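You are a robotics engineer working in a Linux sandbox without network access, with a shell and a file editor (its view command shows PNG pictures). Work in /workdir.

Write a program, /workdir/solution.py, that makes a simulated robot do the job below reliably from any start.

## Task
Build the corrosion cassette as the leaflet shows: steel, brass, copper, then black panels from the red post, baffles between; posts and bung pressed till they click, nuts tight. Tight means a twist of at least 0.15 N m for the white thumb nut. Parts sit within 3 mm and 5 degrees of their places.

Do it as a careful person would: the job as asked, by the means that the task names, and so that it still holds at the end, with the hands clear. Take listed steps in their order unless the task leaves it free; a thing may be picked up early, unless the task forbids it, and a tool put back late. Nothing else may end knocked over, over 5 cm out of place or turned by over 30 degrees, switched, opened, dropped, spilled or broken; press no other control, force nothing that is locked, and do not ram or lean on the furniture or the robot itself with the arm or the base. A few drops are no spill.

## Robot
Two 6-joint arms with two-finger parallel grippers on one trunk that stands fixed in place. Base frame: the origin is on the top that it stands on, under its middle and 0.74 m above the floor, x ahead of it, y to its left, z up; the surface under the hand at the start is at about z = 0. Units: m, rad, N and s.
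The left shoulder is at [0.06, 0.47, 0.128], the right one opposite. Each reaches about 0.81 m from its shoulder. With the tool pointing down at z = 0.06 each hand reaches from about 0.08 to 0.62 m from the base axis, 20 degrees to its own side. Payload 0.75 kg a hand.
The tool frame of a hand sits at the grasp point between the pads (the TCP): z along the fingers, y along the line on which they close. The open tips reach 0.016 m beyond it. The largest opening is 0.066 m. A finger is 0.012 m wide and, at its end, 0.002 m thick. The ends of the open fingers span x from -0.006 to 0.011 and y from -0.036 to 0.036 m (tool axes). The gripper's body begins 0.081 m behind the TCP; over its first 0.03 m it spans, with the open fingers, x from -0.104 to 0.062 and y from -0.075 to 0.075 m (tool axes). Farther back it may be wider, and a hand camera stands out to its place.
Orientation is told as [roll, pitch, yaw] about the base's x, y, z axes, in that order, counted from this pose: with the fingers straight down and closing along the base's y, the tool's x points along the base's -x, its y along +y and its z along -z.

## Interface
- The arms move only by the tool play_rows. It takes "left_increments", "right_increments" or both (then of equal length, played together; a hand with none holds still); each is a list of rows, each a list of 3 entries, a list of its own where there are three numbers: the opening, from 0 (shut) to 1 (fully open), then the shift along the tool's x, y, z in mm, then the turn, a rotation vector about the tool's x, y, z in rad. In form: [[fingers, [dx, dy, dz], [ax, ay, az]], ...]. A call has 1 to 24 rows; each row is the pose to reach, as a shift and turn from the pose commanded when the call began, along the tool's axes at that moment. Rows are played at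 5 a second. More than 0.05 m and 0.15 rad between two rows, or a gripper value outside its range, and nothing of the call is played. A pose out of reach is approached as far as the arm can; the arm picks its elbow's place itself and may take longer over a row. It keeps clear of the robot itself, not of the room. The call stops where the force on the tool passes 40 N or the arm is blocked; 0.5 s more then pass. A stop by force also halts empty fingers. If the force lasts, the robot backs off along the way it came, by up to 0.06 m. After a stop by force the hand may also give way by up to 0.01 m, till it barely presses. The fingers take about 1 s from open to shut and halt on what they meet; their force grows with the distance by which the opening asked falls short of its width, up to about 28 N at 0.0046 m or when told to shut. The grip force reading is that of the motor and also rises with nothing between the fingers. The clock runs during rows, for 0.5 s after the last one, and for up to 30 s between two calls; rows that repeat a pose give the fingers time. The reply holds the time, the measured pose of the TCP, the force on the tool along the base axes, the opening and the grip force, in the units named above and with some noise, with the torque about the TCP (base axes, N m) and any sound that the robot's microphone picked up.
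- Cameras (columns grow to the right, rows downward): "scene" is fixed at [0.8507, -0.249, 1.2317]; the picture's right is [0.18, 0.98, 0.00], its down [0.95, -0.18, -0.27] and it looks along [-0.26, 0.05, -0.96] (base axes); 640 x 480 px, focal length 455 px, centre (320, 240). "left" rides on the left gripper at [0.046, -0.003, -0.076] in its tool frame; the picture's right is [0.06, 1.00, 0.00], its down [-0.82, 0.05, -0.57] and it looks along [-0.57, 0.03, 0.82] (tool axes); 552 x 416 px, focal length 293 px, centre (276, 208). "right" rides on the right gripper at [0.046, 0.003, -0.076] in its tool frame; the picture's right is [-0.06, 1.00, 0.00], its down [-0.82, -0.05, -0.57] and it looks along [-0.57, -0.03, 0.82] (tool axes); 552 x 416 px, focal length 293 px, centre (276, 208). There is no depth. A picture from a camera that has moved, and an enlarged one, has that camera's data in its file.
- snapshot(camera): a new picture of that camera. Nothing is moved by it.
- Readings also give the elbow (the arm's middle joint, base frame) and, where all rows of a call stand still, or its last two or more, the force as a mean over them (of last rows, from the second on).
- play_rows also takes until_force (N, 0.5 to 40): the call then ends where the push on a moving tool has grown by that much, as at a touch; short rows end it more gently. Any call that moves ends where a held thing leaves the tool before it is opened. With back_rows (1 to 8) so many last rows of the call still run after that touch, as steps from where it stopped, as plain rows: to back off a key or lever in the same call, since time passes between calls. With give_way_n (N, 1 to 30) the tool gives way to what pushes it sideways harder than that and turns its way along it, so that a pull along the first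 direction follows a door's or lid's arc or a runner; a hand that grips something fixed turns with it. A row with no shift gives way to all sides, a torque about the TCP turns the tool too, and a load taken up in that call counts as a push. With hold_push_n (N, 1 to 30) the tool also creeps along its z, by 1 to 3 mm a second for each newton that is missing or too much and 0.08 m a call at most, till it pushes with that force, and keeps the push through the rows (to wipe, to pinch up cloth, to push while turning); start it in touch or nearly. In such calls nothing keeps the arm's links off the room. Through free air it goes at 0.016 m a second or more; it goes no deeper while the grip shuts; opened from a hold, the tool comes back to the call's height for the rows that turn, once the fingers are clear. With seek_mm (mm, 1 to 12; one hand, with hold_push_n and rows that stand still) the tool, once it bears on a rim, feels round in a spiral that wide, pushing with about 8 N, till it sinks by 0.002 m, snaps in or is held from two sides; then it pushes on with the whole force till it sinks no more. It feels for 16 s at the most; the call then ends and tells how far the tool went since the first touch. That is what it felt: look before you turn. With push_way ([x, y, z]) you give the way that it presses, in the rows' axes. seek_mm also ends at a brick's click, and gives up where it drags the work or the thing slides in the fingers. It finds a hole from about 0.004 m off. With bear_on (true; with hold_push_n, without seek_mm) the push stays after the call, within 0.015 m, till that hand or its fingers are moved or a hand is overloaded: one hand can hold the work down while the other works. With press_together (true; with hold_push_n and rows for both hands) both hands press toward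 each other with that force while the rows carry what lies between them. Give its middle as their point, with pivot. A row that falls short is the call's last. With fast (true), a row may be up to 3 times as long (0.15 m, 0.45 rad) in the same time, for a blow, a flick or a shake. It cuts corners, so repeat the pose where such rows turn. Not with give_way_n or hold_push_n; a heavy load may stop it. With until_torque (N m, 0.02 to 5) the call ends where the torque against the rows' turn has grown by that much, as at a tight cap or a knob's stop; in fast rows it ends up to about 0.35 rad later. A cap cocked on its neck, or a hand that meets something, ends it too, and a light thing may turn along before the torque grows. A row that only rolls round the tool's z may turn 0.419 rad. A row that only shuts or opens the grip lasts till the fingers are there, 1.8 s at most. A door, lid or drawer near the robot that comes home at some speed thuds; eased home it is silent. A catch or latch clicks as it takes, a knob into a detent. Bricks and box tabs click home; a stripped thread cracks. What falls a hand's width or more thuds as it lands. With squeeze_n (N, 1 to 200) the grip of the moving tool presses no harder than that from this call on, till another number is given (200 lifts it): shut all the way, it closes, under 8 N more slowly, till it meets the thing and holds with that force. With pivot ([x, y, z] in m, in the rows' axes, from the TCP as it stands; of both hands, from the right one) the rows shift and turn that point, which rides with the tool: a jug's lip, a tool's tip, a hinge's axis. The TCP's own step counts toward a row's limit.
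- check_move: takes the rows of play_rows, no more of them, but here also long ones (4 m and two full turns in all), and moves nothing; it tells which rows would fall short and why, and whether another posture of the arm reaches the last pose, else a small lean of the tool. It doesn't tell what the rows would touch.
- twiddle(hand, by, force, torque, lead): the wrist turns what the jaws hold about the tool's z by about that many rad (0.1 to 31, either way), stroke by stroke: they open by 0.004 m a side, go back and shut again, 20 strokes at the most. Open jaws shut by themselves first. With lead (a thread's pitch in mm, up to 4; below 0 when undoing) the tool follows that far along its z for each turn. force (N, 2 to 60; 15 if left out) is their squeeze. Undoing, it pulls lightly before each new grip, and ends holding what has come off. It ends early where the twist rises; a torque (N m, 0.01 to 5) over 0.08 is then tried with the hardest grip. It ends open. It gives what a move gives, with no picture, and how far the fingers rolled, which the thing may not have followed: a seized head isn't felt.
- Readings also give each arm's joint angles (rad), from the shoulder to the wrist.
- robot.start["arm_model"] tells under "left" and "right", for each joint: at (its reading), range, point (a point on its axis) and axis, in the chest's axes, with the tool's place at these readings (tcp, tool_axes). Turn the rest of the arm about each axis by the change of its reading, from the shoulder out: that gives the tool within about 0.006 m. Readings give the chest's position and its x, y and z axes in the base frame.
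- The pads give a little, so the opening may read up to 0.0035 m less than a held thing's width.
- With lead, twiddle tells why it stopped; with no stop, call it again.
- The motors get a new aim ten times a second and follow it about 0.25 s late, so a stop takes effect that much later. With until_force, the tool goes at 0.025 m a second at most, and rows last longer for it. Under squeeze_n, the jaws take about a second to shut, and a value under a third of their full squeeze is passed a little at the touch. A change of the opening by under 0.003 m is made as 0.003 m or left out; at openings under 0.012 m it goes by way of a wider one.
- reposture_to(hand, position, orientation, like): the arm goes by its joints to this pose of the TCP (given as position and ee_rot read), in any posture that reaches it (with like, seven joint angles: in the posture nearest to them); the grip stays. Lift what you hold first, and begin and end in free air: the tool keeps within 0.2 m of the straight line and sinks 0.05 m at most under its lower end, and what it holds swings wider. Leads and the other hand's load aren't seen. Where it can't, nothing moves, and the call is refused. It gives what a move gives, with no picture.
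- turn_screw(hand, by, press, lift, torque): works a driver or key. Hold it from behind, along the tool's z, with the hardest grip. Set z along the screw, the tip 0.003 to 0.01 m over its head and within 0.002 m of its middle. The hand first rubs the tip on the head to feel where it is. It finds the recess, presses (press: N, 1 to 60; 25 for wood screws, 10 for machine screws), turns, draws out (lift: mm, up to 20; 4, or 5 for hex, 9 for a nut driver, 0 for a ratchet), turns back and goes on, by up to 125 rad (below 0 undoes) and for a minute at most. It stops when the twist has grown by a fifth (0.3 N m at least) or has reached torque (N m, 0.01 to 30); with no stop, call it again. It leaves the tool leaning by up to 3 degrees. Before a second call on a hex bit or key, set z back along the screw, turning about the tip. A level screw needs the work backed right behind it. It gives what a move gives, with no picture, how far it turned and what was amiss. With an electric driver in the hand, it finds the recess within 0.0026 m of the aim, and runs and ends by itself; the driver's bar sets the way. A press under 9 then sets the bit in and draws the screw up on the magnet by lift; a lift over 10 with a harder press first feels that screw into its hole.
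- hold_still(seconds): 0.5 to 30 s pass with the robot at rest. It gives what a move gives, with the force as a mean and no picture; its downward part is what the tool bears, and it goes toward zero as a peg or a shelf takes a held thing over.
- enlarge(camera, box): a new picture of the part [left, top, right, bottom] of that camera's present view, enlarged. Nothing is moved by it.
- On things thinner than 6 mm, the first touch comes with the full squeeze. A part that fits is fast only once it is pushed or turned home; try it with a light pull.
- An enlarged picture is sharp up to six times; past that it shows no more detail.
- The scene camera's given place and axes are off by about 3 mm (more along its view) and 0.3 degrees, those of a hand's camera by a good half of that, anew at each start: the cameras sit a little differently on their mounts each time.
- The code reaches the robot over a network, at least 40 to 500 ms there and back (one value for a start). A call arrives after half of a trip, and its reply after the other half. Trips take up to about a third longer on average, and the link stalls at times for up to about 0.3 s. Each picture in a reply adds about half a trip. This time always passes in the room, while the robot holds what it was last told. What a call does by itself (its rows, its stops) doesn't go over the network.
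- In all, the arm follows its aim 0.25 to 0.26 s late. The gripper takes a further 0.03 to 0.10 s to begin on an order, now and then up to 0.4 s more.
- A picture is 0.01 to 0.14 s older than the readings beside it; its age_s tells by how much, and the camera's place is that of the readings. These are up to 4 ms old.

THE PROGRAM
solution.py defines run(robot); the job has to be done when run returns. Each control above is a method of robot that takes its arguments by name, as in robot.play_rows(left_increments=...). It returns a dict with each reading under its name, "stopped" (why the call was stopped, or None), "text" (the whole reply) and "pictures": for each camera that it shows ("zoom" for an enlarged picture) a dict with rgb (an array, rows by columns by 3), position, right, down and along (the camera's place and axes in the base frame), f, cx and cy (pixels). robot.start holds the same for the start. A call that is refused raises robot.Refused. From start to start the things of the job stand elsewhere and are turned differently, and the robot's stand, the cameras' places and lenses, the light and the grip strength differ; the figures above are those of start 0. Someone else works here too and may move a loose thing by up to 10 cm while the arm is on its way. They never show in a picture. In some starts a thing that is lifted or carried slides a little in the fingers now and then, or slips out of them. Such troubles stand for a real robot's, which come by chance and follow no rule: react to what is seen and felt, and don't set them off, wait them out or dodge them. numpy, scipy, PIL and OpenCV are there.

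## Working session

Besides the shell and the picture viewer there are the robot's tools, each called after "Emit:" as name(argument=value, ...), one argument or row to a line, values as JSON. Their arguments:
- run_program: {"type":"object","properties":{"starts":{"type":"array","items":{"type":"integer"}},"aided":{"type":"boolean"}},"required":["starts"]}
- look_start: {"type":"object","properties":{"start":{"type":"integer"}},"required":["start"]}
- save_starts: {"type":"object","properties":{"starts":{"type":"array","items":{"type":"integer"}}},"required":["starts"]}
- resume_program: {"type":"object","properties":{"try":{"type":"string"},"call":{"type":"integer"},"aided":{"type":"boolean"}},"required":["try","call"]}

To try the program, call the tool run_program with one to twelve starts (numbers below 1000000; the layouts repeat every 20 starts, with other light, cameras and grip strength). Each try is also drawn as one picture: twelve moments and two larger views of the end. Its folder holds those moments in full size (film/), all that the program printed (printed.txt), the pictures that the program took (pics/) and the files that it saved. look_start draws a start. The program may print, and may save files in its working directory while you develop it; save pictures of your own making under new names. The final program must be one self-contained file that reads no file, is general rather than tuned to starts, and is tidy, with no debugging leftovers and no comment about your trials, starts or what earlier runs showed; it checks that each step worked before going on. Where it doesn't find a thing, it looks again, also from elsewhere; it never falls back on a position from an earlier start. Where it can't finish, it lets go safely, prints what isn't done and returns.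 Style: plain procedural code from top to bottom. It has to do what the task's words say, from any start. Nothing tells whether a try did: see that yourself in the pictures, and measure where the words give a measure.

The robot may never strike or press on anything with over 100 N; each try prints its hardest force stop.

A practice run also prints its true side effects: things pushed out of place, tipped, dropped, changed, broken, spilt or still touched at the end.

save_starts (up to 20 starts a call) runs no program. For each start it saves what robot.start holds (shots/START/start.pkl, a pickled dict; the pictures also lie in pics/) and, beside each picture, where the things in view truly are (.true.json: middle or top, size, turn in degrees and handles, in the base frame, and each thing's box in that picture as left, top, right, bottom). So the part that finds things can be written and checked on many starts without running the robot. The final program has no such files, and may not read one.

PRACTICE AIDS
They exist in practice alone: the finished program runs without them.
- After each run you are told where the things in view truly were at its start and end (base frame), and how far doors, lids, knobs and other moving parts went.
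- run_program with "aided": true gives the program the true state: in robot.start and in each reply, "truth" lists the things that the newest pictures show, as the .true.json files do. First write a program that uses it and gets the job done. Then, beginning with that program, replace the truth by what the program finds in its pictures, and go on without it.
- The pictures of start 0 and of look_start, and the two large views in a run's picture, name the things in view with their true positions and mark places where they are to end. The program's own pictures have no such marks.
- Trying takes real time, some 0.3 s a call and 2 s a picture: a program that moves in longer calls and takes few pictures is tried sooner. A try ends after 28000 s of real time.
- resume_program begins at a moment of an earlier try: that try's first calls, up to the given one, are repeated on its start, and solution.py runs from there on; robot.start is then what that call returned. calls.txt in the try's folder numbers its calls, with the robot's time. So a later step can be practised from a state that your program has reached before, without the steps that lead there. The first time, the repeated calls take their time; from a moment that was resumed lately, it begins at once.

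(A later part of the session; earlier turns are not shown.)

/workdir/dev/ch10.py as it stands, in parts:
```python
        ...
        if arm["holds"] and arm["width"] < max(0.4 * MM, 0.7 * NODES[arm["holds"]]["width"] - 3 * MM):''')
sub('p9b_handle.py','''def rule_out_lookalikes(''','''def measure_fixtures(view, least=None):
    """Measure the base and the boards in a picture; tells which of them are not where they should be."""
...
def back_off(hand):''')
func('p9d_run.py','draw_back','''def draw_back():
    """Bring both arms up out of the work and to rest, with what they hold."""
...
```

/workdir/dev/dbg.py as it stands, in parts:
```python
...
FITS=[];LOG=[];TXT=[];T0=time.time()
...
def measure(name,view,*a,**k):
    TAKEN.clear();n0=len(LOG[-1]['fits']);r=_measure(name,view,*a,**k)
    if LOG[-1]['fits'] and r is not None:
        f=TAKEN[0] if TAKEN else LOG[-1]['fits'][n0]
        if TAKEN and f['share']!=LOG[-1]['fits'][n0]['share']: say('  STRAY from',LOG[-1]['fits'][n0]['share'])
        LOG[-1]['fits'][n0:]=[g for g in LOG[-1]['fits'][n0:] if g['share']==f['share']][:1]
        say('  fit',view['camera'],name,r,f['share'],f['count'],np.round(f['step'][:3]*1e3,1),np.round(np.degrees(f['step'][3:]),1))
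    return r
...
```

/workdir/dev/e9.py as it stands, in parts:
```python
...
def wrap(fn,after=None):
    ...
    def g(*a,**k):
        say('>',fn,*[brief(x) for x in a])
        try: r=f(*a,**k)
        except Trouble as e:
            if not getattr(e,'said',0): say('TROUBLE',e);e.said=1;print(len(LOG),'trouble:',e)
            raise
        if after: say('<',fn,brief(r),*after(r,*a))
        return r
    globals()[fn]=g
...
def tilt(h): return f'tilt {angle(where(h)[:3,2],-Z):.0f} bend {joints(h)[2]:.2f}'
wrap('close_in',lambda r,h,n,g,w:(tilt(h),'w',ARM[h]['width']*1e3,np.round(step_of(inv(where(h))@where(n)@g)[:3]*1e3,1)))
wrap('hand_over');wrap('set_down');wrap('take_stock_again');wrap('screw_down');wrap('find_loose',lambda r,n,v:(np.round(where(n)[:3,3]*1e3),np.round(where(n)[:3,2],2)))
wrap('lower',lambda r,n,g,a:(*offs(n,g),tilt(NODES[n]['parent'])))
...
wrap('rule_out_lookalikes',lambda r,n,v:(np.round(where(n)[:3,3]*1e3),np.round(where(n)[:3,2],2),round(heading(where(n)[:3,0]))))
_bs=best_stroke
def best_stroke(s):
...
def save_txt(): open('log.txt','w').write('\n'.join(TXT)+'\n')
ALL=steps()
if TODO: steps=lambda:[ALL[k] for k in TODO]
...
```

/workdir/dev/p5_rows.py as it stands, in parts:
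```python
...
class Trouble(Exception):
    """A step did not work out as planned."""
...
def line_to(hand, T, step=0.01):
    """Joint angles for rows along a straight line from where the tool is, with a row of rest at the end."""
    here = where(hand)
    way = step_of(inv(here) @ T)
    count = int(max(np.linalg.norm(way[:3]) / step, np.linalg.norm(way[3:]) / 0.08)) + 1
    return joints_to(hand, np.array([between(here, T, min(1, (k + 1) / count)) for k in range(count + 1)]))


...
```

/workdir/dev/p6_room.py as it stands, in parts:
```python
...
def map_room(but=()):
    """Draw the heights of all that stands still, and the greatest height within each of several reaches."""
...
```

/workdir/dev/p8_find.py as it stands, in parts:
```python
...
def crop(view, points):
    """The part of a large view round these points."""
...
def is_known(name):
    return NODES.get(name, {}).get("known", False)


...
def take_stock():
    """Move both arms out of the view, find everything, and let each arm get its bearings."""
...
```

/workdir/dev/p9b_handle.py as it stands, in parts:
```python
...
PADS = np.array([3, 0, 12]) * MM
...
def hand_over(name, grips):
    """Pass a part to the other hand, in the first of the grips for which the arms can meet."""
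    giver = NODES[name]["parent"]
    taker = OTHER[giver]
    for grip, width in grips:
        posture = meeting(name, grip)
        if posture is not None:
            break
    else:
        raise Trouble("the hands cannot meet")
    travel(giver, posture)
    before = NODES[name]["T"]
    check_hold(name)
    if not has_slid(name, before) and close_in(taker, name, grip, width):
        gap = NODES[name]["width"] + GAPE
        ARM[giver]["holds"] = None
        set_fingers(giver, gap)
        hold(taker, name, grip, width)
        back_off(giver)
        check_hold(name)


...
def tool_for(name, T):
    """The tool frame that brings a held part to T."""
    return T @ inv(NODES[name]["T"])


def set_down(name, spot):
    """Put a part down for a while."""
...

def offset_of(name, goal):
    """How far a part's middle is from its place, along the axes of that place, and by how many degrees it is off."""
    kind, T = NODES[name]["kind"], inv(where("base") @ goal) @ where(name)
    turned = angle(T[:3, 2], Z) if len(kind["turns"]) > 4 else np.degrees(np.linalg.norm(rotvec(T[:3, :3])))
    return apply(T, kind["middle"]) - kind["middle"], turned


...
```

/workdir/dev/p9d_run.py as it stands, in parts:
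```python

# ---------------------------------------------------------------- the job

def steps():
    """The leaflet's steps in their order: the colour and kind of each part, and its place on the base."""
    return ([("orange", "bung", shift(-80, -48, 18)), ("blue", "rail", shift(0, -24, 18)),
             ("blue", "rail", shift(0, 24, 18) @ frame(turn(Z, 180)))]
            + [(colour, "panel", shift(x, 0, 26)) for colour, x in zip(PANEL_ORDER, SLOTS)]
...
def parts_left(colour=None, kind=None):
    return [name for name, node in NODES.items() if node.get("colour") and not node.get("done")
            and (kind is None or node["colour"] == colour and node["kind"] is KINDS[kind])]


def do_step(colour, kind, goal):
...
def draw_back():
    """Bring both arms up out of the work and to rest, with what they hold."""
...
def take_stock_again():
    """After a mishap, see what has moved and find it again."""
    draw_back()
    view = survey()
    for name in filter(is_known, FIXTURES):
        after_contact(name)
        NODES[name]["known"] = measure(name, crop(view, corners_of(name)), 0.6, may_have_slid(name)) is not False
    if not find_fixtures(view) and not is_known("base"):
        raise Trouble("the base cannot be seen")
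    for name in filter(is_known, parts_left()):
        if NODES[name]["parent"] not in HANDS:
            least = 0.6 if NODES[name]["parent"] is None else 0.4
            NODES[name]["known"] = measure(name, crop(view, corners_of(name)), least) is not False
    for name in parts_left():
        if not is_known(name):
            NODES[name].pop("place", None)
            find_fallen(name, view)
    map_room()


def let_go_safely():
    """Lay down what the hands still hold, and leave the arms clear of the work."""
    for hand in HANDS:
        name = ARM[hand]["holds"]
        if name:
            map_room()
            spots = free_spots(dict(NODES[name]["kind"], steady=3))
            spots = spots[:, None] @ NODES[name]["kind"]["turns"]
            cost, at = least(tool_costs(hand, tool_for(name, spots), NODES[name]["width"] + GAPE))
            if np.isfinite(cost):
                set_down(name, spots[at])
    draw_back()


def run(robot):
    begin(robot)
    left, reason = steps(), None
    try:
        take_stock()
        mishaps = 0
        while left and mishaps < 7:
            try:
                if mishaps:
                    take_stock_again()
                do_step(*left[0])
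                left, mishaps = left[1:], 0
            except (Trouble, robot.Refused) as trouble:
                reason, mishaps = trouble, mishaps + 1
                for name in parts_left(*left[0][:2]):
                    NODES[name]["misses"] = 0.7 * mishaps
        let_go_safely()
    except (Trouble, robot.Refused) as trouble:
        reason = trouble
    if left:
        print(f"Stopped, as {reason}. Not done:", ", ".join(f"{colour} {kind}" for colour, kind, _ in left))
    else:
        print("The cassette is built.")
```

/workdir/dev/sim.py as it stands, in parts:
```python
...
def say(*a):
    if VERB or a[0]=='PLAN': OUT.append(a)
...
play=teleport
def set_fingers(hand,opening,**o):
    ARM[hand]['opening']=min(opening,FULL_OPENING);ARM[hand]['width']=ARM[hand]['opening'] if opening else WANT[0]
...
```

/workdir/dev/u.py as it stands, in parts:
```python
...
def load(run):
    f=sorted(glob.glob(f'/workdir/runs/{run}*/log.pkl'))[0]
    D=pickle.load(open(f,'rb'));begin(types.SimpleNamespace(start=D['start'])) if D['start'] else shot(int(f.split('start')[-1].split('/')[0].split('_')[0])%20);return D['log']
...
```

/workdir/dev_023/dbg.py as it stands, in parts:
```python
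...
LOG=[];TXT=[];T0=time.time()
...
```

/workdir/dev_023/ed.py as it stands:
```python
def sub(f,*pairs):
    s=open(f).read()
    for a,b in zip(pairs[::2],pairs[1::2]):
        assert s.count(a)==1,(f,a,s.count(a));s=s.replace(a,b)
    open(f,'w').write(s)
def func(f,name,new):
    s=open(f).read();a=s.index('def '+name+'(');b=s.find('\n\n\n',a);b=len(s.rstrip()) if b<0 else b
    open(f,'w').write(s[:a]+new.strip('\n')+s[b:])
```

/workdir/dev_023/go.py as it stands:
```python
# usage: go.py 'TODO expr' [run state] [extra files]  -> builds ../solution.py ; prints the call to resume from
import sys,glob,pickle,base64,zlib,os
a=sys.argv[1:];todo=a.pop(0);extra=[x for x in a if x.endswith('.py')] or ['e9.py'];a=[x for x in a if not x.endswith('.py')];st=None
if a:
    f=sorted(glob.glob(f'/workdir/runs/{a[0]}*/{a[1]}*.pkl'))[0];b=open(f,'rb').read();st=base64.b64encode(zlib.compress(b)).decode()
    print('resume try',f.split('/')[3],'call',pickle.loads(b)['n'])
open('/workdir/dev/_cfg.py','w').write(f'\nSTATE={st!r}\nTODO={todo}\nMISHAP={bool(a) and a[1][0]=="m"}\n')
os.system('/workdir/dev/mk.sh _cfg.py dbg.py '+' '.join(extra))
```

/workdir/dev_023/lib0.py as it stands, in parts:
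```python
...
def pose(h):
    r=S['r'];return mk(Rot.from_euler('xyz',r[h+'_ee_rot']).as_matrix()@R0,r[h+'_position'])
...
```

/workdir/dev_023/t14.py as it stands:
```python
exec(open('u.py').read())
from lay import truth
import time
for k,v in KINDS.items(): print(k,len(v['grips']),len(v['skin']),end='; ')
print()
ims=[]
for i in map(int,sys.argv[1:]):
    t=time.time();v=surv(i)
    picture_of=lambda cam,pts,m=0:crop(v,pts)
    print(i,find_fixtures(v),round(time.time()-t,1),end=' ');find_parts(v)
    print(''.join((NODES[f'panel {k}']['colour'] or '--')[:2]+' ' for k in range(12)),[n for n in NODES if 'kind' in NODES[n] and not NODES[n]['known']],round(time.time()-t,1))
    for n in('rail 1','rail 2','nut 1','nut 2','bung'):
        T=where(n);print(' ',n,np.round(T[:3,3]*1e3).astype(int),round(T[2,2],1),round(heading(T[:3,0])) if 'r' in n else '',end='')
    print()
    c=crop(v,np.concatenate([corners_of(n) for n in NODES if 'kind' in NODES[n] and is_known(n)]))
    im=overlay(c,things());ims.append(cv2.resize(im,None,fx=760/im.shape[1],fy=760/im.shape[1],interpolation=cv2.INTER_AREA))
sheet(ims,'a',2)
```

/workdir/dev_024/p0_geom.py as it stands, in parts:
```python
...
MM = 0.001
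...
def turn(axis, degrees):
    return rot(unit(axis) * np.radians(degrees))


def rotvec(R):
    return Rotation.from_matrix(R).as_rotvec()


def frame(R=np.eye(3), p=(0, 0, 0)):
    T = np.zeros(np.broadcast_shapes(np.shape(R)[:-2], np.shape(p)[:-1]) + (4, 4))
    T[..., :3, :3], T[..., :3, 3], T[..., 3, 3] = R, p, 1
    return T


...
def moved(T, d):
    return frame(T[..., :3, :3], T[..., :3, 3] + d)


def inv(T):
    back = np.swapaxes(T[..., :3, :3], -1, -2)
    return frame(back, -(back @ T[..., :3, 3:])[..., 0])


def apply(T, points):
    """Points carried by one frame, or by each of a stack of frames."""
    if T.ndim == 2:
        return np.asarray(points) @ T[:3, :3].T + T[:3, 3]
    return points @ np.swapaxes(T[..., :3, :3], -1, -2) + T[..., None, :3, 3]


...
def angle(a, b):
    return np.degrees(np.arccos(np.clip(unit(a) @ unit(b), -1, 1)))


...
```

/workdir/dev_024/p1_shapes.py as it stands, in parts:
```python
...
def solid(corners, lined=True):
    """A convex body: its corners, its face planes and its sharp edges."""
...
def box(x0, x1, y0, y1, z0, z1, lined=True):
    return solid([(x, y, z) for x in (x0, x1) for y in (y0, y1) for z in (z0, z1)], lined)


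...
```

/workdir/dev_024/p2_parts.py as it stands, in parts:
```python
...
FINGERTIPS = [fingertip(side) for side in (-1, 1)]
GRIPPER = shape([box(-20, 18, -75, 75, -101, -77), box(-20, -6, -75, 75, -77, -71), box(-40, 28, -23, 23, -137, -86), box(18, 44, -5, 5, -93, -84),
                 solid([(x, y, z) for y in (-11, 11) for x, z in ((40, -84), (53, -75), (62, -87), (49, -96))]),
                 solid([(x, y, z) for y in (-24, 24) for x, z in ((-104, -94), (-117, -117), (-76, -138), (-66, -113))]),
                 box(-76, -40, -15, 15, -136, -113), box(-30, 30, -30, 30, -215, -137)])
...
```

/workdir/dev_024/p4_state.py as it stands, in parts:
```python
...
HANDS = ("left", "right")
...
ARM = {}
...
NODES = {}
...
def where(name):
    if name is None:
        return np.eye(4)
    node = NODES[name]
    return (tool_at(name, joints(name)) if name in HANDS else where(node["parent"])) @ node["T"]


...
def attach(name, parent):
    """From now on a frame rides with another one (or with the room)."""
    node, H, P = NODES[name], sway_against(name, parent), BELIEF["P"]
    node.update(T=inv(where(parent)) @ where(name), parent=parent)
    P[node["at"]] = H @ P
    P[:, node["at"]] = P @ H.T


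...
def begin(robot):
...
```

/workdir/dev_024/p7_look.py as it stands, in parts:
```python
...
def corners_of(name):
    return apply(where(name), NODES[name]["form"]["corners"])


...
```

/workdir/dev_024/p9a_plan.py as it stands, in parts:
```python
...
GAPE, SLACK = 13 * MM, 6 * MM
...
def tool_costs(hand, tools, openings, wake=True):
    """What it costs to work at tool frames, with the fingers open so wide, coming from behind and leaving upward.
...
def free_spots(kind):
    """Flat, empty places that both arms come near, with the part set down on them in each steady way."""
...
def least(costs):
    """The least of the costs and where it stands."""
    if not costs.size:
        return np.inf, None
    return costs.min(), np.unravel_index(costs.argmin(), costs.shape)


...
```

```bash
cd /workdir/dev; cat > ch11.py <<'EOF'
exec(open('ed.py').read())
func('p9b_handle.py','has_slid','''def turned_by(name, T):
    """By how many degrees a frame turns a part; a round one may spin freely."""
    return angle(T[:3, 2], Z) if len(NODES[name]["kind"]["turns"]) > 4 else np.degrees(np.linalg.norm(rotvec(T[:3, :3])))


def has_slid(name, before):
    """Whether a held part sits so differently in its hand that the plan for it no longer stands."""
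    pads = apply(inv(before), PADS) - apply(inv(NODES[name]["T"]), PADS)
    return np.linalg.norm(pads) > 4 * MM or turned_by(name, inv(before) @ NODES[name]["T"]) > 7
''')
func('p9b_handle.py','offset_of','''def offset_of(name, goal):
    """How far a part's middle is from its place, along the axes of that place, and by how many degrees it is off."""
    middle, T = NODES[name]["kind"]["middle"], inv(where("base") @ goal) @ where(name)
    return apply(T, middle) - middle, turned_by(name, T)
''')
sub('p9d_run.py','''            least = 0.6 if NODES[name]["parent"] is None else 0.4
            NODES[name]["known"] = measure(name, crop(view, corners_of(name)), least) is not False''','''            share = 0.6 if NODES[name]["parent"] is None else 0.4
            NODES[name]["known"] = measure(name, crop(view, corners_of(name)), share) is not False''')
func('p9d_run.py','let_go_safely','''def let_go_safely():
    """Lay down what the hands still hold, and leave the arms clear of the work."""
    for hand in 2 * HANDS:
        name = ARM[hand]["holds"]
        if name:
            map_room()
            spots = free_spots(dict(NODES[name]["kind"], steady=3))
            spots = spots[:, None] @ NODES[name]["kind"]["turns"]
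            cost, at = least(tool_costs(hand, tool_for(name, spots), NODES[name]["width"] + GAPE))
            if np.isfinite(cost):
                set_down(name, spots[at])
    draw_back()
''')
func('p9d_run.py','run','''def run(robot):
    begin(robot)
    left, mishaps, reason = steps(), 0, None
    failures = (Trouble, robot.Refused, ValueError)
    try:
        take_stock()
    except failures as trouble:
        reason, mishaps = trouble, MOST_MISHAPS
    while left and mishaps < MOST_MISHAPS:
        try:
            if mishaps:
                take_stock_again()
            do_step(*left[0])
            left, mishaps = left[1:], 0
        except failures as trouble:
            reason, mishaps = trouble, mishaps + 1
            for name in parts_left(*left[0][:2]):
                NODES[name]["misses"] = 0.7 * mishaps
    try:
        let_go_safely()
    except failures as trouble:
        print(f"The arms are not back at rest, as {trouble}.")
    if left:
        print(f"Stopped, as {reason}. Not done:", ", ".join(f"{colour} {kind}" for colour, kind, _ in left))
    else:
        print("The cassette is built.")
''')
sub('p9d_run.py','''# ---------------------------------------------------------------- the job

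''','''# ---------------------------------------------------------------- the job

MOST_MISHAPS = 7


''')
sub('p2_parts.py','''box(-40, 28, -23, 23, -137, -86), box(18, 44, -5, 5, -93, -84),
                 solid(''','''box(-40, 28, -23, 23, -137, -86),
                 box(18, 44, -5, 5, -93, -84),
                 solid(''')
EOF
python3 ch11.py; cat ed.py; cat sim.py; sed -n 1,200p u.py
```

```text
def sub(f,*pairs):
    s=open(f).read()
    for a,b in zip(pairs[::2],pairs[1::2]):
        assert s.count(a)==1,(f,a,s.count(a));s=s.replace(a,b)
    open(f,'w').write(s)
def func(f,name,new):
    s=open(f).read();a=s.index('def '+name+'(');b=s.find('\n\n\n',a);b=len(s.rstrip()) if b<0 else b
    open(f,'w').write(s[:a]+new.strip('\n')+s[b:])
# dry run of the planning on a layout: perfect arms, no pictures
exec(open('/workdir/dev/u.py').read())
from lay import truth
import time,traceback
VERB=0
def say(*a):
    if VERB or a[0]=='PLAN': OUT.append(a)
def teleport(hand,path,free=True,**o):
    ARM[hand]['q']=np.array(path[-1]);ARM[hand]['width']=max(ARM[hand]['opening'],NODES[ARM[hand]['holds']]['width'] if ARM[hand]['holds'] else 0)
    if np.isnan(ARM[hand]['q']).any(): raise Exception('nan')
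play=teleport
def set_fingers(hand,opening,**o):
    ARM[hand]['opening']=min(opening,FULL_OPENING);ARM[hand]['width']=ARM[hand]['opening'] if opening else WANT[0]
_ci=close_in;WANT=[0]
def close_in(hand,name,grip,width,*a,**k):
    WANT[0]=width;OUT.append(('PLAN',0,min(COST+[np.inf])));COST.clear();r=_ci(hand,name,grip,width,*a,**k);OUT.append(('g',hand[0],round(angle(where(hand)[:3,2],-Z)),round(joints(hand)[2],2)));return r
_lg=let_go
def let_go(hand,*a,**k):
    OUT.append(('p',hand[0],round(angle(where(hand)[:3,2],-Z)),round(joints(hand)[2],2)));_lg(hand,*a,**k)
look=lambda c,names,p:[True]*len(names)
picture_of=lambda *a,**k:None;measure=lambda *a,**k:True;rule_out_lookalikes=lambda *a:None
def bear_down(*a): LINK['clicks']+=1
def is_seated(n): return True
def screw_down(n,seat):
    map_room([n]);r=best_stroke(where('base')@moved(seat,2*MM*Z));OUT.append(('X',f"{r[0][0]}{angle(r[1][:3,2],-Z):.0f}/{r[2]-r[3]}"))
_bt=best_take
def best_take(*a):
    r=_bt(*a);COST.append(r[0]);return r
COST=[]
def layout(i):
    shot(i);tr=truth(i);g=lambda n:[t for t in tr if t['name']==n]
    tf=lambda t:frame(turn(Z,t['yaw']),np.r_[t['centre'][:2],0])
    B=tf(g('cassette base')[0]);K=tf(g('keeper bar')[0]);K=K if K[0,0]>0 else K@frame(turn(Z,180));R=tf(g('purple lot tag')[0])@shift(-30,-152,0)
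    for n,f,T in(('base',BASE,B),('rack',RACK,R),('board',BOARD,K),('leaflet',LEAFLET,frame(p=[B[0,3]-.16-.07*abs(B[0,0]),B[1,3]+.02,0]))): set_node(n,T,doubt(1,1),form=f,known=True)
    cols='white brass white - white black steel copper copper steel black brass'.split()
    for k,(x,y) in enumerate(RACK_SLOTS):
        if cols[k]!='-': add_part(f'panel {k}','panel',cols[k],'rack',shift(x,y,6))
    add_part('tag','tag','purple','rack',shift(30,152,6));add_part('keeper','keeper','grey','board',shift(0,0,14))
    for c,(x,y) in zip(('red','green'),CUPS): add_part(c+' post','post',c,'board',shift(x,y,20))
    r=np.random.default_rng(i)
    for k,t in enumerate(g('slotted rail')):
        T=tf(t);T=T@frame(turn(Z,180));add_part(f'rail {k+1}','rail','blue','base',inv(B)@moved(T,(t['centre'][2]-.011)*Z));attach(f'rail {k+1}',None)
    add_part('nut 1','nut','white','board',shift(6.5,52,6))
    P=LOOSE.get(i,((r.uniform(.3,.62),K[1,3]+r.uniform(.11,.16)),(K[0,3]+.16,K[1,3]+r.uniform(-.1,-.05))))
    for n,p,pose in(('nut 2',P[0],np.eye(4)),('bung',P[1],frame(turn(Z,r.uniform(0,360))@turn(X,90)))):
        map_room();add_part(n,n.split()[0],'white' if 'nut' in n else 'orange','base',inv(B)@let_rest(KINDS[n.split()[0]]["hull"],moved(pose,np.r_[p,0])[None])[0]);attach(n,None)
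    for h in HANDS: ARM[h]['q']=resting_posture(h)
    map_room()
LOOSE={0:((.672,.262),(.700,.330)),1:((.519,.358),(.318,.329)),2:((.574,.076),(.612,-.103)),3:((.24,.293),(.622,.073)),4:((.642,.163),(.66,.264)),5:((.392,.519),(.658,.482)),6:((.621,.449),(.624,.268)),7:((.509,.474),(.626,.199)),8:((.451,.458),(.646,.066)),9:((.592,.476),(.431,.442))}
if __name__=='__main__':
  for i in map(int,sys.argv[1].split(',')):
    layout(i);t=time.time();line=f'L{i} '
    for k,st in enumerate(steps()):
        OUT=[];COST.clear()
        if len(sys.argv)>2 and st[1] not in sys.argv[2]:
            set_node(parts_left(*st[:2])[0],st[2],doubt(.3,.3),'base',done=True);continue
        try: do_step(*st)
        except Trouble as e:
            OUT.append(('X',e));n=[n for n in NODES if NODES[n].get('kind') is KINDS[st[1]] and NODES[n]['colour']==st[0] and not NODES[n].get('done')][0]
            set_node(n,st[2],doubt(.3,.3),'base',done=True)
            for h in HANDS: ARM[h].update(holds=None,q=resting_posture(h))
        c=[o[2] for o in OUT if o[0]=='PLAN'][:1]
        line+=f"{st[1][:3]}[{c[0] if c else np.inf:.0f}]"+''.join(f"{o[1].upper() if o[0]=='g' else '>'}{o[2]}" +(f"b{o[3]:.1f}"[0:4].replace('b0','b') if o[3]<.65 else '') if o[0] in 'gp' else f"!{o[1]}!" if o[0]=='X' else '' for o in OUT)+' '
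    print(line,round(time.time()-t),'s',flush=True)
import glob,pickle,types,sys
from PIL import Image
from scipy.optimize import least_squares
for _f in sorted(glob.glob('/workdir/dev/p[0-9]*.py')): exec(compile(open(_f).read(),_f,'exec'))
np.set_printoptions(linewidth=200,suppress=True,precision=2)
def load(run):
    f=sorted(glob.glob(f'/workdir/runs/{run}*/log.pkl'))[0]
    D=pickle.load(open(f,'rb'));begin(types.SimpleNamespace(start=D['start'])) if D['start'] else shot(int(f.split('start')[-1].split('/')[0].split('_')[0])%20);return D['log']
def pic(e):
    p=dict(list(e['pics'].values())[0])
    if p['rgb'].ndim<3: p['rgb']=cv2.imdecode(p['rgb'],1)[:,:,::-1].copy()
    return p
def vw(e): return view_of(pic(e),e['where'][e['args']['camera']+' lens'])
def sheet(ims,name='a',cols=3,scale=1):
    ims=[cv2.resize(i,None,fx=scale,fy=scale,interpolation=cv2.INTER_AREA if scale<1 else cv2.INTER_CUBIC) if scale!=1 else i for i in ims]
    h=max(i.shape[0] for i in ims);w=max(i.shape[1] for i in ims)
    W=np.zeros((h*((len(ims)+cols-1)//cols),w*cols,3),np.uint8)
    for k,i in enumerate(ims):
        W[h*(k//cols):h*(k//cols)+i.shape[0],w*(k%cols):w*(k%cols)+i.shape[1]]=i
    Image.fromarray(W).save('/workdir/pics/'+name+'.png')
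def overlay(view,things,screens=(),scale=1,col=(255,0,255),im=None):
    if im is None: im=cv2.resize(view['rgb'],None,fx=scale,fy=scale,interpolation=cv2.INTER_CUBIC).copy()
    pts,_=visible_edges(view,things,screens,4000)
    for u in project(view,pts):
        cv2.circle(im,tuple(np.rint((u+0.5)*scale-0.5).astype(int).tolist()),0 if scale<2 else 1,col,-1)
    return im
def label(im,t):
    im=np.ascontiguousarray(im);cv2.putText(im,str(t),(4,16),0,.5,(0,0,0),3);cv2.putText(im,str(t),(4,16),0,.5,(255,255,0),1);return im
def plot(series,name='a',w=700,h=200,cols=2):
    ims=[]
    for title,ys in series:
        im=np.full((h,w,3),255,np.uint8);lo=min(np.min(y) for y in ys);hi=max(np.max(y) for y in ys)+1e-9
        for y,c in zip(ys,[(255,0,0),(0,0,255),(0,160,0),(0,0,0)]):
            P=np.c_[np.linspace(5,w-5,len(y)),h-5-(np.array(y)-lo)/(hi-lo)*(h-25)].astype(np.int32)
            cv2.polylines(im,[P],False,c,1,cv2.LINE_AA)
            for p in P: cv2.circle(im,tuple(p.tolist()),2,c,-1)
        cv2.putText(im,f'{title} [{lo:.1f},{hi:.1f}]',(5,14),0,.5,(0,0,0));cv2.rectangle(im,(0,0),(w-1,h-1),(0,0,0));ims.append(im)
    sheet(ims,name,cols)
def scatter(series,name='a',w=420,h=300,cols=3):
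    ims=[]
    for title,x,y in series:
        im=np.full((h,w,3),255,np.uint8);x=np.array(x);y=np.array(y)
        for a,b in zip(x,y): cv2.circle(im,(int(5+(a-x.min())/(np.ptp(x)+1e-9)*(w-10)),int(h-5-(b-y.min())/(np.ptp(y)+1e-9)*(h-25))),2,(200,0,0),-1)
        cv2.putText(im,f'{title} x[{x.min():.1f},{x.max():.1f}] y[{y.min():.1f},{y.max():.1f}]',(5,14),0,.45,(0,0,0));cv2.rectangle(im,(0,0),(w-1,h-1),(0,0,0));ims.append(im)
    sheet(ims,name,cols)
def shot(i): 
    s=pickle.load(open(f'/workdir/shots/{i}/start.pkl','rb'));begin(types.SimpleNamespace(start=s));return s
def surv(i):
    D=pickle.load(open(sorted(glob.glob(f'/workdir/runs/*_start{i}/survey.pkl'))[-1],'rb'))
    begin(types.SimpleNamespace(start=D['start']));take_readings(D['last'])
    v=dict(rgb=cv2.imdecode(D['rgb'],1)[:,:,::-1].copy(),f=D['f'],centre=D['centre'],T=D['T'],camera='scene',creep=np.eye(4));balance(v);return v
def area(v,w=900):
    c=crop(v,WORK_AREA)['rgb'];return cv2.resize(c,None,fx=w/c.shape[1],fy=w/c.shape[1],interpolation=cv2.INTER_AREA)
DEBUG=True;FITS=[]
def form_of(n):
    w=n.split()
    return dict(base=BASE,rack=RACK,board=BOARD,leaflet=LEAFLET).get(n) or (KINDS[w[0]] if w[0] in KINDS else KINDS[w[-1]])['form']
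def show(L,ids,cols=3,scale=1,prior=False,name='a'):
    ims=[]
    for k in ids:
        e=L[k];v=vw(e);v['T']=np.eye(4);im=v['rgb'].copy()
        for f in e['fits']:
            if f['name'] in HANDS: continue
            if prior: im=overlay(v,[(form_of(f['name']),f['rel']@inv(frame_of(f['step'])))],col=(0,255,255),im=im)
            im=overlay(v,[(form_of(f['name']),f['rel'])],im=im)
        if scale!=1: im=cv2.resize(im,None,fx=scale,fy=scale,interpolation=cv2.INTER_AREA)
        ims.append(label(im,f"{k} {e['args']['camera']} "+' '.join(f"{f['name']}:{f['share']:.2f}" for f in e['fits'][:3])))
    sheet(ims,name,cols)
def pics_in(L,a=0,b=10**9): return [e['n'] for e in L if e['pics'] and e['name'] in('snapshot','enlarge') and a<=e['n']<=b]
def at_call(run,state,L=None,k=None):
    """belief of a saved state, with the frames and arms as they were at call k"""
    S=pickle.load(open(sorted(glob.glob(f'/workdir/runs/{run}*/{state}*.pkl'))[0],'rb'))
    NODES.clear();NODES.update(S['nodes']);BELIEF['P']=S['P'];ARM.update(S['arm'])
    for n,v in NODES.items():
        if n in('base','rack','board','leaflet'): v['form']=form_of(n)
        elif 'colour' in v: w=n.split();v['kind']=KINDS[w[0]] if w[0] in KINDS else KINDS[w[-1]];v['form']=v['kind']['form']
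    if k:
        e=L[k]
        for h in HANDS: ARM[h].update(e['arm'][h]);NODES[h+' joints']['offsets']=e['offsets'][h]
        for h in HANDS:
            if ARM[h]['holds']: NODES[ARM[h]['holds']]['parent']=h
        for n in e['where']:
            if n not in HANDS and 'lens' not in n: NODES[n]['T']=inv(where(NODES[n]['parent']))@e['where'][n]
    map_room()
```

```bash
cd /workdir/dev; python3 - <<'EOF'
exec(open('ed.py').read())
sub('e9.py',"""            raise
        if after""","""            raise
        except Exception as e:
            if not getattr(e,'said',0): say('ERROR',traceback.format_exc()[-700:]);e.said=1;print(len(LOG),'error:',repr(e))
            raise
        if after""")
sub('e9.py',"_bs=best_stroke","""def pose(T): return np.round(T[:3,3]*1e3),np.round(T[:3,2],2),np.round(T[:3,0],2)
wrap('take',lambda r,h,n,*a:(tilt(h),np.round(NODES[n]['T'][:3,3]*1e3,1)));wrap('draw_back');wrap('find_roll',lambda r,n,v:pose(where(n)))
wrap('search_round',lambda r,n,v,p:(np.round(p.mean(0)*1e3),r[0],*pose(r[1]),[(round(f[0],2),f[1]) for f in FITS[:4]]))
wrap('find_fallen',lambda r,n,v:(is_known(n),*pose(where(n))));wrap('let_go_safely');wrap('set_fixture',lambda r,n,*a:pose(where(n)) if n in NODES else ())
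_bf=best_fallen
def best_fallen(name,views):
    r=_bf(name,views);LOG[-1]['fallen']=dict(name=name,T=r[1],score=r[0],eye=views[0]['T']);return r
_bs=best_stroke""")
sub('e9.py',"ALL=steps()","wrap('do_step');wrap('take_stock_again')\nALL=steps()")
sub('e9.py',"wrap('set_down');wrap('take_stock_again');","wrap('set_down');")
sub('sim.py',"def bear_down","check_fixtures=lambda:None;measure_fixtures=lambda *a:[];find_roll=lambda *a:None\ndef bear_down")
EOF
cat > x7.py <<'EOF'


# ---- harness: emulated slips and moved fixtures
CUR=dict(k=None,tries=0,slipped=set(),faked=set(),plan=None)
_take7=take
def take(hand,name,*how):
    k=CUR['k'];fake=CUR['plan']['fake'].get(k)
    if fake in('rack','board') and k not in CUR['faked']: corrupt(fake)
    _take7(hand,name,*how)
    if ARM[hand]['holds']==name and k in CUR['plan']['slips'] and k not in CUR['slipped']:
        CUR['slipped'].add(k);node=NODES[name];r=np.random.default_rng(len(LOG))
        play(hand,line_to(hand,moved(where(hand)@frame(turn(Y,r.uniform(-12,12))),r.uniform(-3,3,3)*MM*[1,1,0]-4*MM*Z)))
        ARM[hand]['holds']=None;set_fingers(hand,node['width']+4*MM);attach(name,None);node['known']=False
        say('EMULATED SLIP',name);raise Trouble('emulated slip')
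def corrupt(name):
    CUR['faked'].add(CUR['k']);r=np.random.default_rng(len(LOG));T=NODES[name]['T'];d=turn(Z,r.uniform(0,360))@X*r.uniform(.03,.06)
    NODES[name]['T']=moved(T@frame(turn(Z,r.uniform(-12,12))),d);say('FAKED MOVE',name,d*1e3)
_do7=do_step
def do_step(colour,kind,goal):
    k=[i for i,s in enumerate(ALL) if np.allclose(s[2],goal)][0]
    CUR['tries']=CUR['tries']+1 if CUR['k']==k else 0;CUR['k']=k
    if CUR['tries']>3:
        say('SKIP',k);print('skip',k)
        for n in parts_left():
            if not is_known(n) or NODES[n].get('misses') and NODES[n]['parent'] is None: NODES[n]['done']=True
        return
    _do7(colour,kind,goal)
_run7=run
def run(robot):
    global steps
    key=min(PLANS,key=lambda p:np.linalg.norm(np.subtract(p,robot.start['left_position'])));CUR['plan']=PLANS[key]
    steps=lambda:[ALL[k] for k in CUR['plan']['todo']]
    _run7(robot)
EOF
cat > plans.py <<'EOF'
# usage: plans.py "{start:(todo,slips,fake)}" -> _plans.py
import sys,pickle
P=eval(sys.argv[1]);out={}
for s,(t,sl,f) in P.items():
    out[tuple(pickle.load(open(f'/workdir/shots/{s}/start.pkl','rb'))['left_position'])]=dict(todo=t,slips=sl,fake=f)
open('/workdir/dev/_plans.py','w').write(f'\nPLANS={out!r}\n')
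EOF
python3 plans.py "{3:([1,2,3,5,9,12],[3,5,9],{12:'rack'}),6:([1,2,3,6,8,12],[2,3,6,8],{}),11:([0,14,15,16,19],[0,14,19],{15:'board'}),8:([14,15,16,19],[15,16],{})}"; cat _plans.py; python3 go.py None e9.py _plans.py x7.py; (timeout 560 python3 sim.py 0,3 > s5.txt 2>&1 &  timeout 560 python3 t14.py 0 3 6 > o1.txt 2>&1; wait); cat s5.txt; grep -E '^L(0|3) ' s4.txt; cat o1.txt
```

```text
PLANS={(0.3512, 0.0256, 0.2154): {'todo': [1, 2, 3, 5, 9, 12], 'slips': [3, 5, 9], 'fake': {12: 'rack'}}, (0.3305, 0.1219, 0.2151): {'todo': [1, 2, 3, 6, 8, 12], 'slips': [2, 3, 6, 8], 'fake': {}}, (0.3412, 0.0865, 0.2145): {'todo': [0, 14, 15, 16, 19], 'slips': [0, 14, 19], 'fake': {15: 'board'}}, (0.3486, 0.0555, 0.2139): {'todo': [14, 15, 16, 19], 'slips': [15, 16], 'fake': {}}}
L0 bun[14]L30>0R45>45 rai[10]L15R38>45 rai[4]L30>30 pan[0]R30>30 pan[3]R30>30 pan[3]R30>30 pan[4]R30>30 pan[4]R30>30 pan[5]R30>30b.6 pan[7]R30L64>45 pan[7]R30L27>45 pan[8]R15L36>60 pan[7]R30L30>45 pan[7]R30L35>45 pos[6]L60R68>30 pos[0]L15>15 kee[5]L45>45 nut[6]L15>15R15>15!r15/140! nut[1]L45>45!l30/120! tag[14]R30L28>34b.5  119 s
L3 bun[22]L45>45L30>30R45>45 rai[3]R30>30 rai[7]L30R44>30 pan[0]R0>0 pan[2]R0>0 pan[2]R0>0 pan[2]R0>0 pan[2]R0>0 pan[2]R15>15 pan[2]R0>0 pan[3]R0>0 pan[6]R0>0 pan[8]R15L52>60 pan[7]R30L37>60 pos[6]L60R52>30 pos[1]L45>45 kee[7]L45R14>30 nut[6]L30>30R15>15!r0/180! nut[1]L45>45!l30/60! tag[1]R15>15  82 s
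L0 bun[14]L30>0R45>45 rai[10]L15R38>45 rai[4]L30>30 pan[0]R30>30 pan[3]R30>30 pan[3]R30>30 pan[4]R30>30 pan[4]R30>30 pan[5]R30>30b.6 pan[7]R30L28>45 pan[7]R30L34>45 pan[8]R15L59>60 pan[7]R30L18>45 pan[7]R30L25>45 pos[6]L60R59>30 pos[0]L15>15 kee[5]L45>45 nut[6]L15>15R15>15!r15/140! nut[1]L45>45!l30/120! tag[14]R30L16>34b.5  75 s
L3 bun[22]L45>45L30>30R45>45 rai[3]R30>30 rai[7]L30R14>30 pan[0]R0>0 pan[2]R0>0 pan[2]R0>0 pan[2]R0>0 pan[2]R0>0 pan[2]R15>15 pan[2]R0>0 pan[3]R0>0 pan[6]R0>0 pan[8]R15L44>60 pan[7]R30L50>60 pos[6]L60R47>30 pos[1]L45>45 kee[7]L45R17>30 nut[6]L30>30R15>15!r0/180! nut[1]L45>45!l30/60! tag[1]R15>15  77 s
bung 44 32; rail 126 440; panel 87 72; post 153 119; keeper 73 474; nut 24 69; tag 332 49; 
0 True 7.0 wh br wh -- wh bl st co co st bl br  ['panel 3'] 29.7
  rail 1 [579 211   5] 1.0 -2  rail 2 [512 269   6] 1.0 0  nut 1 [671 264   5] 1.0   nut 2 [518 369   5] 1.0   bung [701 331   9] -0.0 
3 True 6.3 wh br wh -- wh bl st co co st bl br  ['panel 3'] 30.3
  rail 1 [ 587 -159    0] 1.0 69  rail 2 [458 121   7] 1.0 -1  nut 1 [465 221   6] 1.0   nut 2 [230 302   0] 1.0   bung [618  74  15] -0.0 
6 True 6.8 wh br wh -- wh bl st co co st bl br  ['panel 3'] 22.1
  rail 1 [468 278   5] 1.0 0  rail 2 [468 236   5] 1.0 0  nut 1 [623 451   0] 1.0   nut 2 [474 376   6] 1.0   bung [627 270  15] -0.1 
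```

Emit:
run_program(
  starts=[3,6,11,8],
)

```text
start 3: the program ran to its end; ended at 997 s after 443 calls; force stops 0; side effects: none; picture: runs/026_start3/film.png
truly, at the start (base frame, m): cassette base middle [0.429, -0.165, 0.016], turned 80.0 degrees; slotted rail middle [0.595, -0.157, 0.011], turned -111.0 degrees; slotted rail middle [0.466, 0.123, 0.017], turned 179.0 degrees; steel panel middle [0.489, -0.438, 0.036], turned 89.0 degrees; steel panel middle [0.564, -0.481, 0.036], turned 89.0 degrees; white baffle middle [0.413, -0.52, 0.036], turned 89.0 degrees; brass panel middle [0.565, -0.397, 0.036], turned 89.0 degrees; brass panel middle [0.414, -0.478, 0.036], turned 89.0 degrees; white baffle middle [0.488, -0.522, 0.036], turned 89.0 degrees; copper panel middle [0.563, -0.523, 0.036], turned 89.0 degrees; copper panel middle [0.49, -0.396, 0.036], turned 89.0 degrees; white baffle middle [0.414, -0.436, 0.036], turned 89.0 degrees; anodised panel middle [0.564, -0.439, 0.036], turned 89.0 degrees; anodised panel middle [0.489, -0.48, 0.036], turned 89.0 degrees; keeper bar middle [0.467, 0.169, 0.02], turned 179.0 degrees; purple lot tag middle [0.338, -0.426, 0.027], turned 89.0 degrees
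truly, at the end (base frame, m): cassette base middle [0.429, -0.165, 0.016], turned 80.0 degrees; slotted rail middle [0.453, -0.168, 0.029], turned -100.0 degrees; slotted rail middle [0.405, -0.16, 0.029], turned 80.0 degrees; steel panel middle [0.412, -0.263, 0.056], turned 80.0 degrees; steel panel middle [0.564, -0.481, 0.036], turned 89.0 degrees; white baffle middle [0.431, -0.521, 0.036], turned 90.0 degrees; brass panel middle [0.565, -0.397, 0.036], turned 89.0 degrees; brass panel middle [0.414, -0.478, 0.036], turned 89.0 degrees; white baffle middle [0.42, -0.223, 0.056], turned 80.0 degrees; copper panel middle [0.432, -0.145, 0.056], turned -99.0 degrees; copper panel middle [0.486, -0.425, 0.022], turned 37.0 degrees; white baffle middle [0.414, -0.436, 0.036], turned 89.0 degrees; anodised panel middle [0.442, -0.085, 0.056], turned -100.0 degrees; anodised panel middle [0.489, -0.48, 0.036], turned 89.0 degrees; keeper bar middle [0.467, 0.169, 0.02], turned 179.0 degrees; purple lot tag middle [0.338, -0.426, 0.027], turned 89.0 degrees
88 trouble: the rail 2 has slipped out of the left hand
180 trouble: emulated slip
244 trouble: emulated slip
296 trouble: the panel 7 has slipped out of the right hand
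329 trouble: emulated slip
383 trouble: the rack has been moved
The cassette is built.

start 6: the program ran to its end; ended at 1049 s after 456 calls; force stops 0; side effects: none; picture: runs/026_start6/film.png
truly, at the start (base frame, m): cassette base middle [0.423, 0.001, 0.016], turned 81.0 degrees; slotted rail middle [0.465, 0.232, 0.017], turned 180.0 degrees; slotted rail middle [0.465, 0.274, 0.017], turned 180.0 degrees; steel panel middle [0.5, -0.279, 0.036], turned 90.0 degrees; steel panel middle [0.575, -0.321, 0.036], turned 90.0 degrees; white baffle middle [0.425, -0.363, 0.036], turned 90.0 degrees; brass panel middle [0.575, -0.237, 0.036], turned 90.0 degrees; brass panel middle [0.425, -0.321, 0.036], turned 90.0 degrees; white baffle middle [0.5, -0.363, 0.036], turned 90.0 degrees; copper panel middle [0.575, -0.363, 0.036], turned 90.0 degrees; copper panel middle [0.5, -0.237, 0.036], turned 90.0 degrees; white baffle middle [0.425, -0.279, 0.036], turned 90.0 degrees; anodised panel middle [0.575, -0.279, 0.036], turned 90.0 degrees; anodised panel middle [0.5, -0.321, 0.036], turned 90.0 degrees; keeper bar middle [0.466, 0.32, 0.02], turned 180.0 degrees; purple lot tag middle [0.348, -0.27, 0.027], turned 90.0 degrees
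truly, at the end (base frame, m): cassette base middle [0.423, 0.001, 0.016], turned 81.0 degrees; slotted rail middle [0.399, 0.004, 0.029], turned 81.0 degrees; slotted rail middle [0.446, -0.003, 0.029], turned -99.0 degrees; steel panel middle [0.408, -0.098, 0.056], turned 81.0 degrees; white baffle middle [0.423, 0.001, 0.056], turned -99.0 degrees; brass panel middle [0.417, -0.039, 0.056], turned 81.0 degrees; brass panel middle [0.425, -0.321, 0.036], turned 90.0 degrees; white baffle middle [0.5, -0.363, 0.036], turned 90.0 degrees; copper panel middle [0.575, -0.363, 0.036], turned 90.0 degrees; copper panel middle [0.5, -0.237, 0.036], turned 90.0 degrees; white baffle middle [0.422, -0.281, 0.036], turned 90.0 degrees; anodised panel middle [0.575, -0.277, 0.036], turned 90.0 degrees; anodised panel middle [0.436, 0.079, 0.056], turned -99.0 degrees; keeper bar middle [0.466, 0.32, 0.02], turned 180.0 degrees; purple lot tag middle [0.348, -0.27, 0.027], turned 90.0 degrees; red post middle [0.345, 0.372, 0.061], turned 90.0 degrees
92 trouble: emulated slip
163 trouble: emulated slip
234 trouble: emulated slip
323 trouble: emulated slip
The cassette is built.

start 11: the program ran to its end; ended at 868 s after 402 calls; force stops 0; side effects: none; picture: runs/026_start11/film.png
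truly, at the start (base frame, m): cassette base middle [0.456, -0.031, 0.016], turned 91.0 degrees; slotted rail middle [0.661, 0.187, 0.011], turned -91.0 degrees; slotted rail middle [0.465, 0.224, 0.017], turned 180.0 degrees; steel panel middle [0.492, -0.334, 0.036], turned 89.0 degrees; steel panel middle [0.566, -0.377, 0.036], turned 89.0 degrees; white baffle middle [0.415, -0.417, 0.036], turned 89.0 degrees; brass panel middle [0.567, -0.293, 0.036], turned 89.0 degrees; brass panel middle [0.416, -0.375, 0.036], turned 89.0 degrees; white baffle middle [0.49, -0.418, 0.036], turned 89.0 degrees; copper panel middle [0.565, -0.419, 0.036], turned 89.0 degrees; copper panel middle [0.492, -0.292, 0.036], turned 89.0 degrees; white baffle middle [0.417, -0.333, 0.036], turned 89.0 degrees; anodised panel middle [0.567, -0.335, 0.036], turned 89.0 degrees; anodised panel middle [0.491, -0.376, 0.036], turned 89.0 degrees; keeper bar middle [0.466, 0.27, 0.02], turned 180.0 degrees; purple lot tag middle [0.34, -0.322, 0.027], turned 89.0 degrees
truly, at the end (base frame, m): cassette base middle [0.457, -0.031, 0.016], turned 91.0 degrees; slotted rail middle [0.661, 0.187, 0.011], turned -91.0 degrees; slotted rail middle [0.465, 0.224, 0.017], turned 180.0 degrees; steel panel middle [0.492, -0.334, 0.036], turned 89.0 degrees; steel panel middle [0.566, -0.377, 0.036], turned 89.0 degrees; white baffle middle [0.415, -0.417, 0.036], turned 89.0 degrees; brass panel middle [0.567, -0.293, 0.036], turned 89.0 degrees; brass panel middle [0.416, -0.375, 0.036], turned 89.0 degrees; white baffle middle [0.49, -0.418, 0.036], turned 89.0 degrees; copper panel middle [0.565, -0.419, 0.036], turned 89.0 degrees; copper panel middle [0.492, -0.292, 0.036], turned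 89.0 degrees; white baffle middle [0.417, -0.333, 0.036], turned 89.0 degrees; anodised panel middle [0.567, -0.335, 0.036], turned 89.0 degrees; anodised panel middle [0.491, -0.376, 0.036], turned 89.0 degrees; keeper bar middle [0.457, -0.031, 0.093], turned 91.0 degrees; purple lot tag middle [0.509, 0.039, 0.039], turned 91.0 degrees
59 trouble: emulated slip
148 trouble: emulated slip
237 trouble: the board has been moved
336 trouble: emulated slip
The cassette is built.

start 8: the program ran to its end; ended at 639 s after 296 calls; force stops 0; side effects: none; picture: runs/026_start8/film.png
truly, at the start (base frame, m): cassette base middle [0.511, -0.017, 0.016], turned 88.0 degrees; slotted rail middle [0.388, 0.127, 0.015], turned 101.0 degrees; slotted rail middle [0.515, 0.274, 0.017], turned 180.0 degrees; steel panel middle [0.543, -0.284, 0.036], turned 91.0 degrees; steel panel middle [0.619, -0.324, 0.036], turned 91.0 degrees; white baffle middle [0.47, -0.369, 0.036], turned 91.0 degrees; brass panel middle [0.617, -0.24, 0.036], turned 91.0 degrees; brass panel middle [0.469, -0.327, 0.036], turned 91.0 degrees; white baffle middle [0.545, -0.368, 0.036], turned 91.0 degrees; copper panel middle [0.62, -0.366, 0.036], turned 91.0 degrees; copper panel middle [0.542, -0.242, 0.036], turned 91.0 degrees; white baffle middle [0.468, -0.285, 0.036], turned 91.0 degrees; anodised panel middle [0.618, -0.282, 0.036], turned 91.0 degrees; anodised panel middle [0.544, -0.326, 0.036], turned 91.0 degrees; keeper bar middle [0.516, 0.32, 0.02], turned 180.0 degrees; purple lot tag middle [0.391, -0.278, 0.027], turned 91.0 degrees
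truly, at the end (base frame, m): cassette base middle [0.511, -0.017, 0.016], turned 88.0 degrees; slotted rail middle [0.388, 0.126, 0.015], turned 101.0 degrees; slotted rail middle [0.515, 0.274, 0.017], turned 180.0 degrees; steel panel middle [0.543, -0.284, 0.036], turned 91.0 degrees; steel panel middle [0.619, -0.324, 0.036], turned 91.0 degrees; white baffle middle [0.47, -0.369, 0.036], turned 91.0 degrees; brass panel middle [0.617, -0.24, 0.036], turned 91.0 degrees; brass panel middle [0.469, -0.327, 0.036], turned 91.0 degrees; white baffle middle [0.545, -0.368, 0.036], turned 91.0 degrees; copper panel middle [0.62, -0.366, 0.036], turned 91.0 degrees; copper panel middle [0.542, -0.242, 0.036], turned 91.0 degrees; white baffle middle [0.468, -0.285, 0.036], turned 91.0 degrees; anodised panel middle [0.618, -0.282, 0.036], turned 91.0 degrees; anodised panel middle [0.544, -0.326, 0.036], turned 91.0 degrees; keeper bar middle [0.511, -0.017, 0.093], turned 88.0 degrees; purple lot tag middle [0.567, 0.052, 0.039], turned 88.0 degrees
111 trouble: emulated slip
190 trouble: emulated slip
The cassette is built.
```

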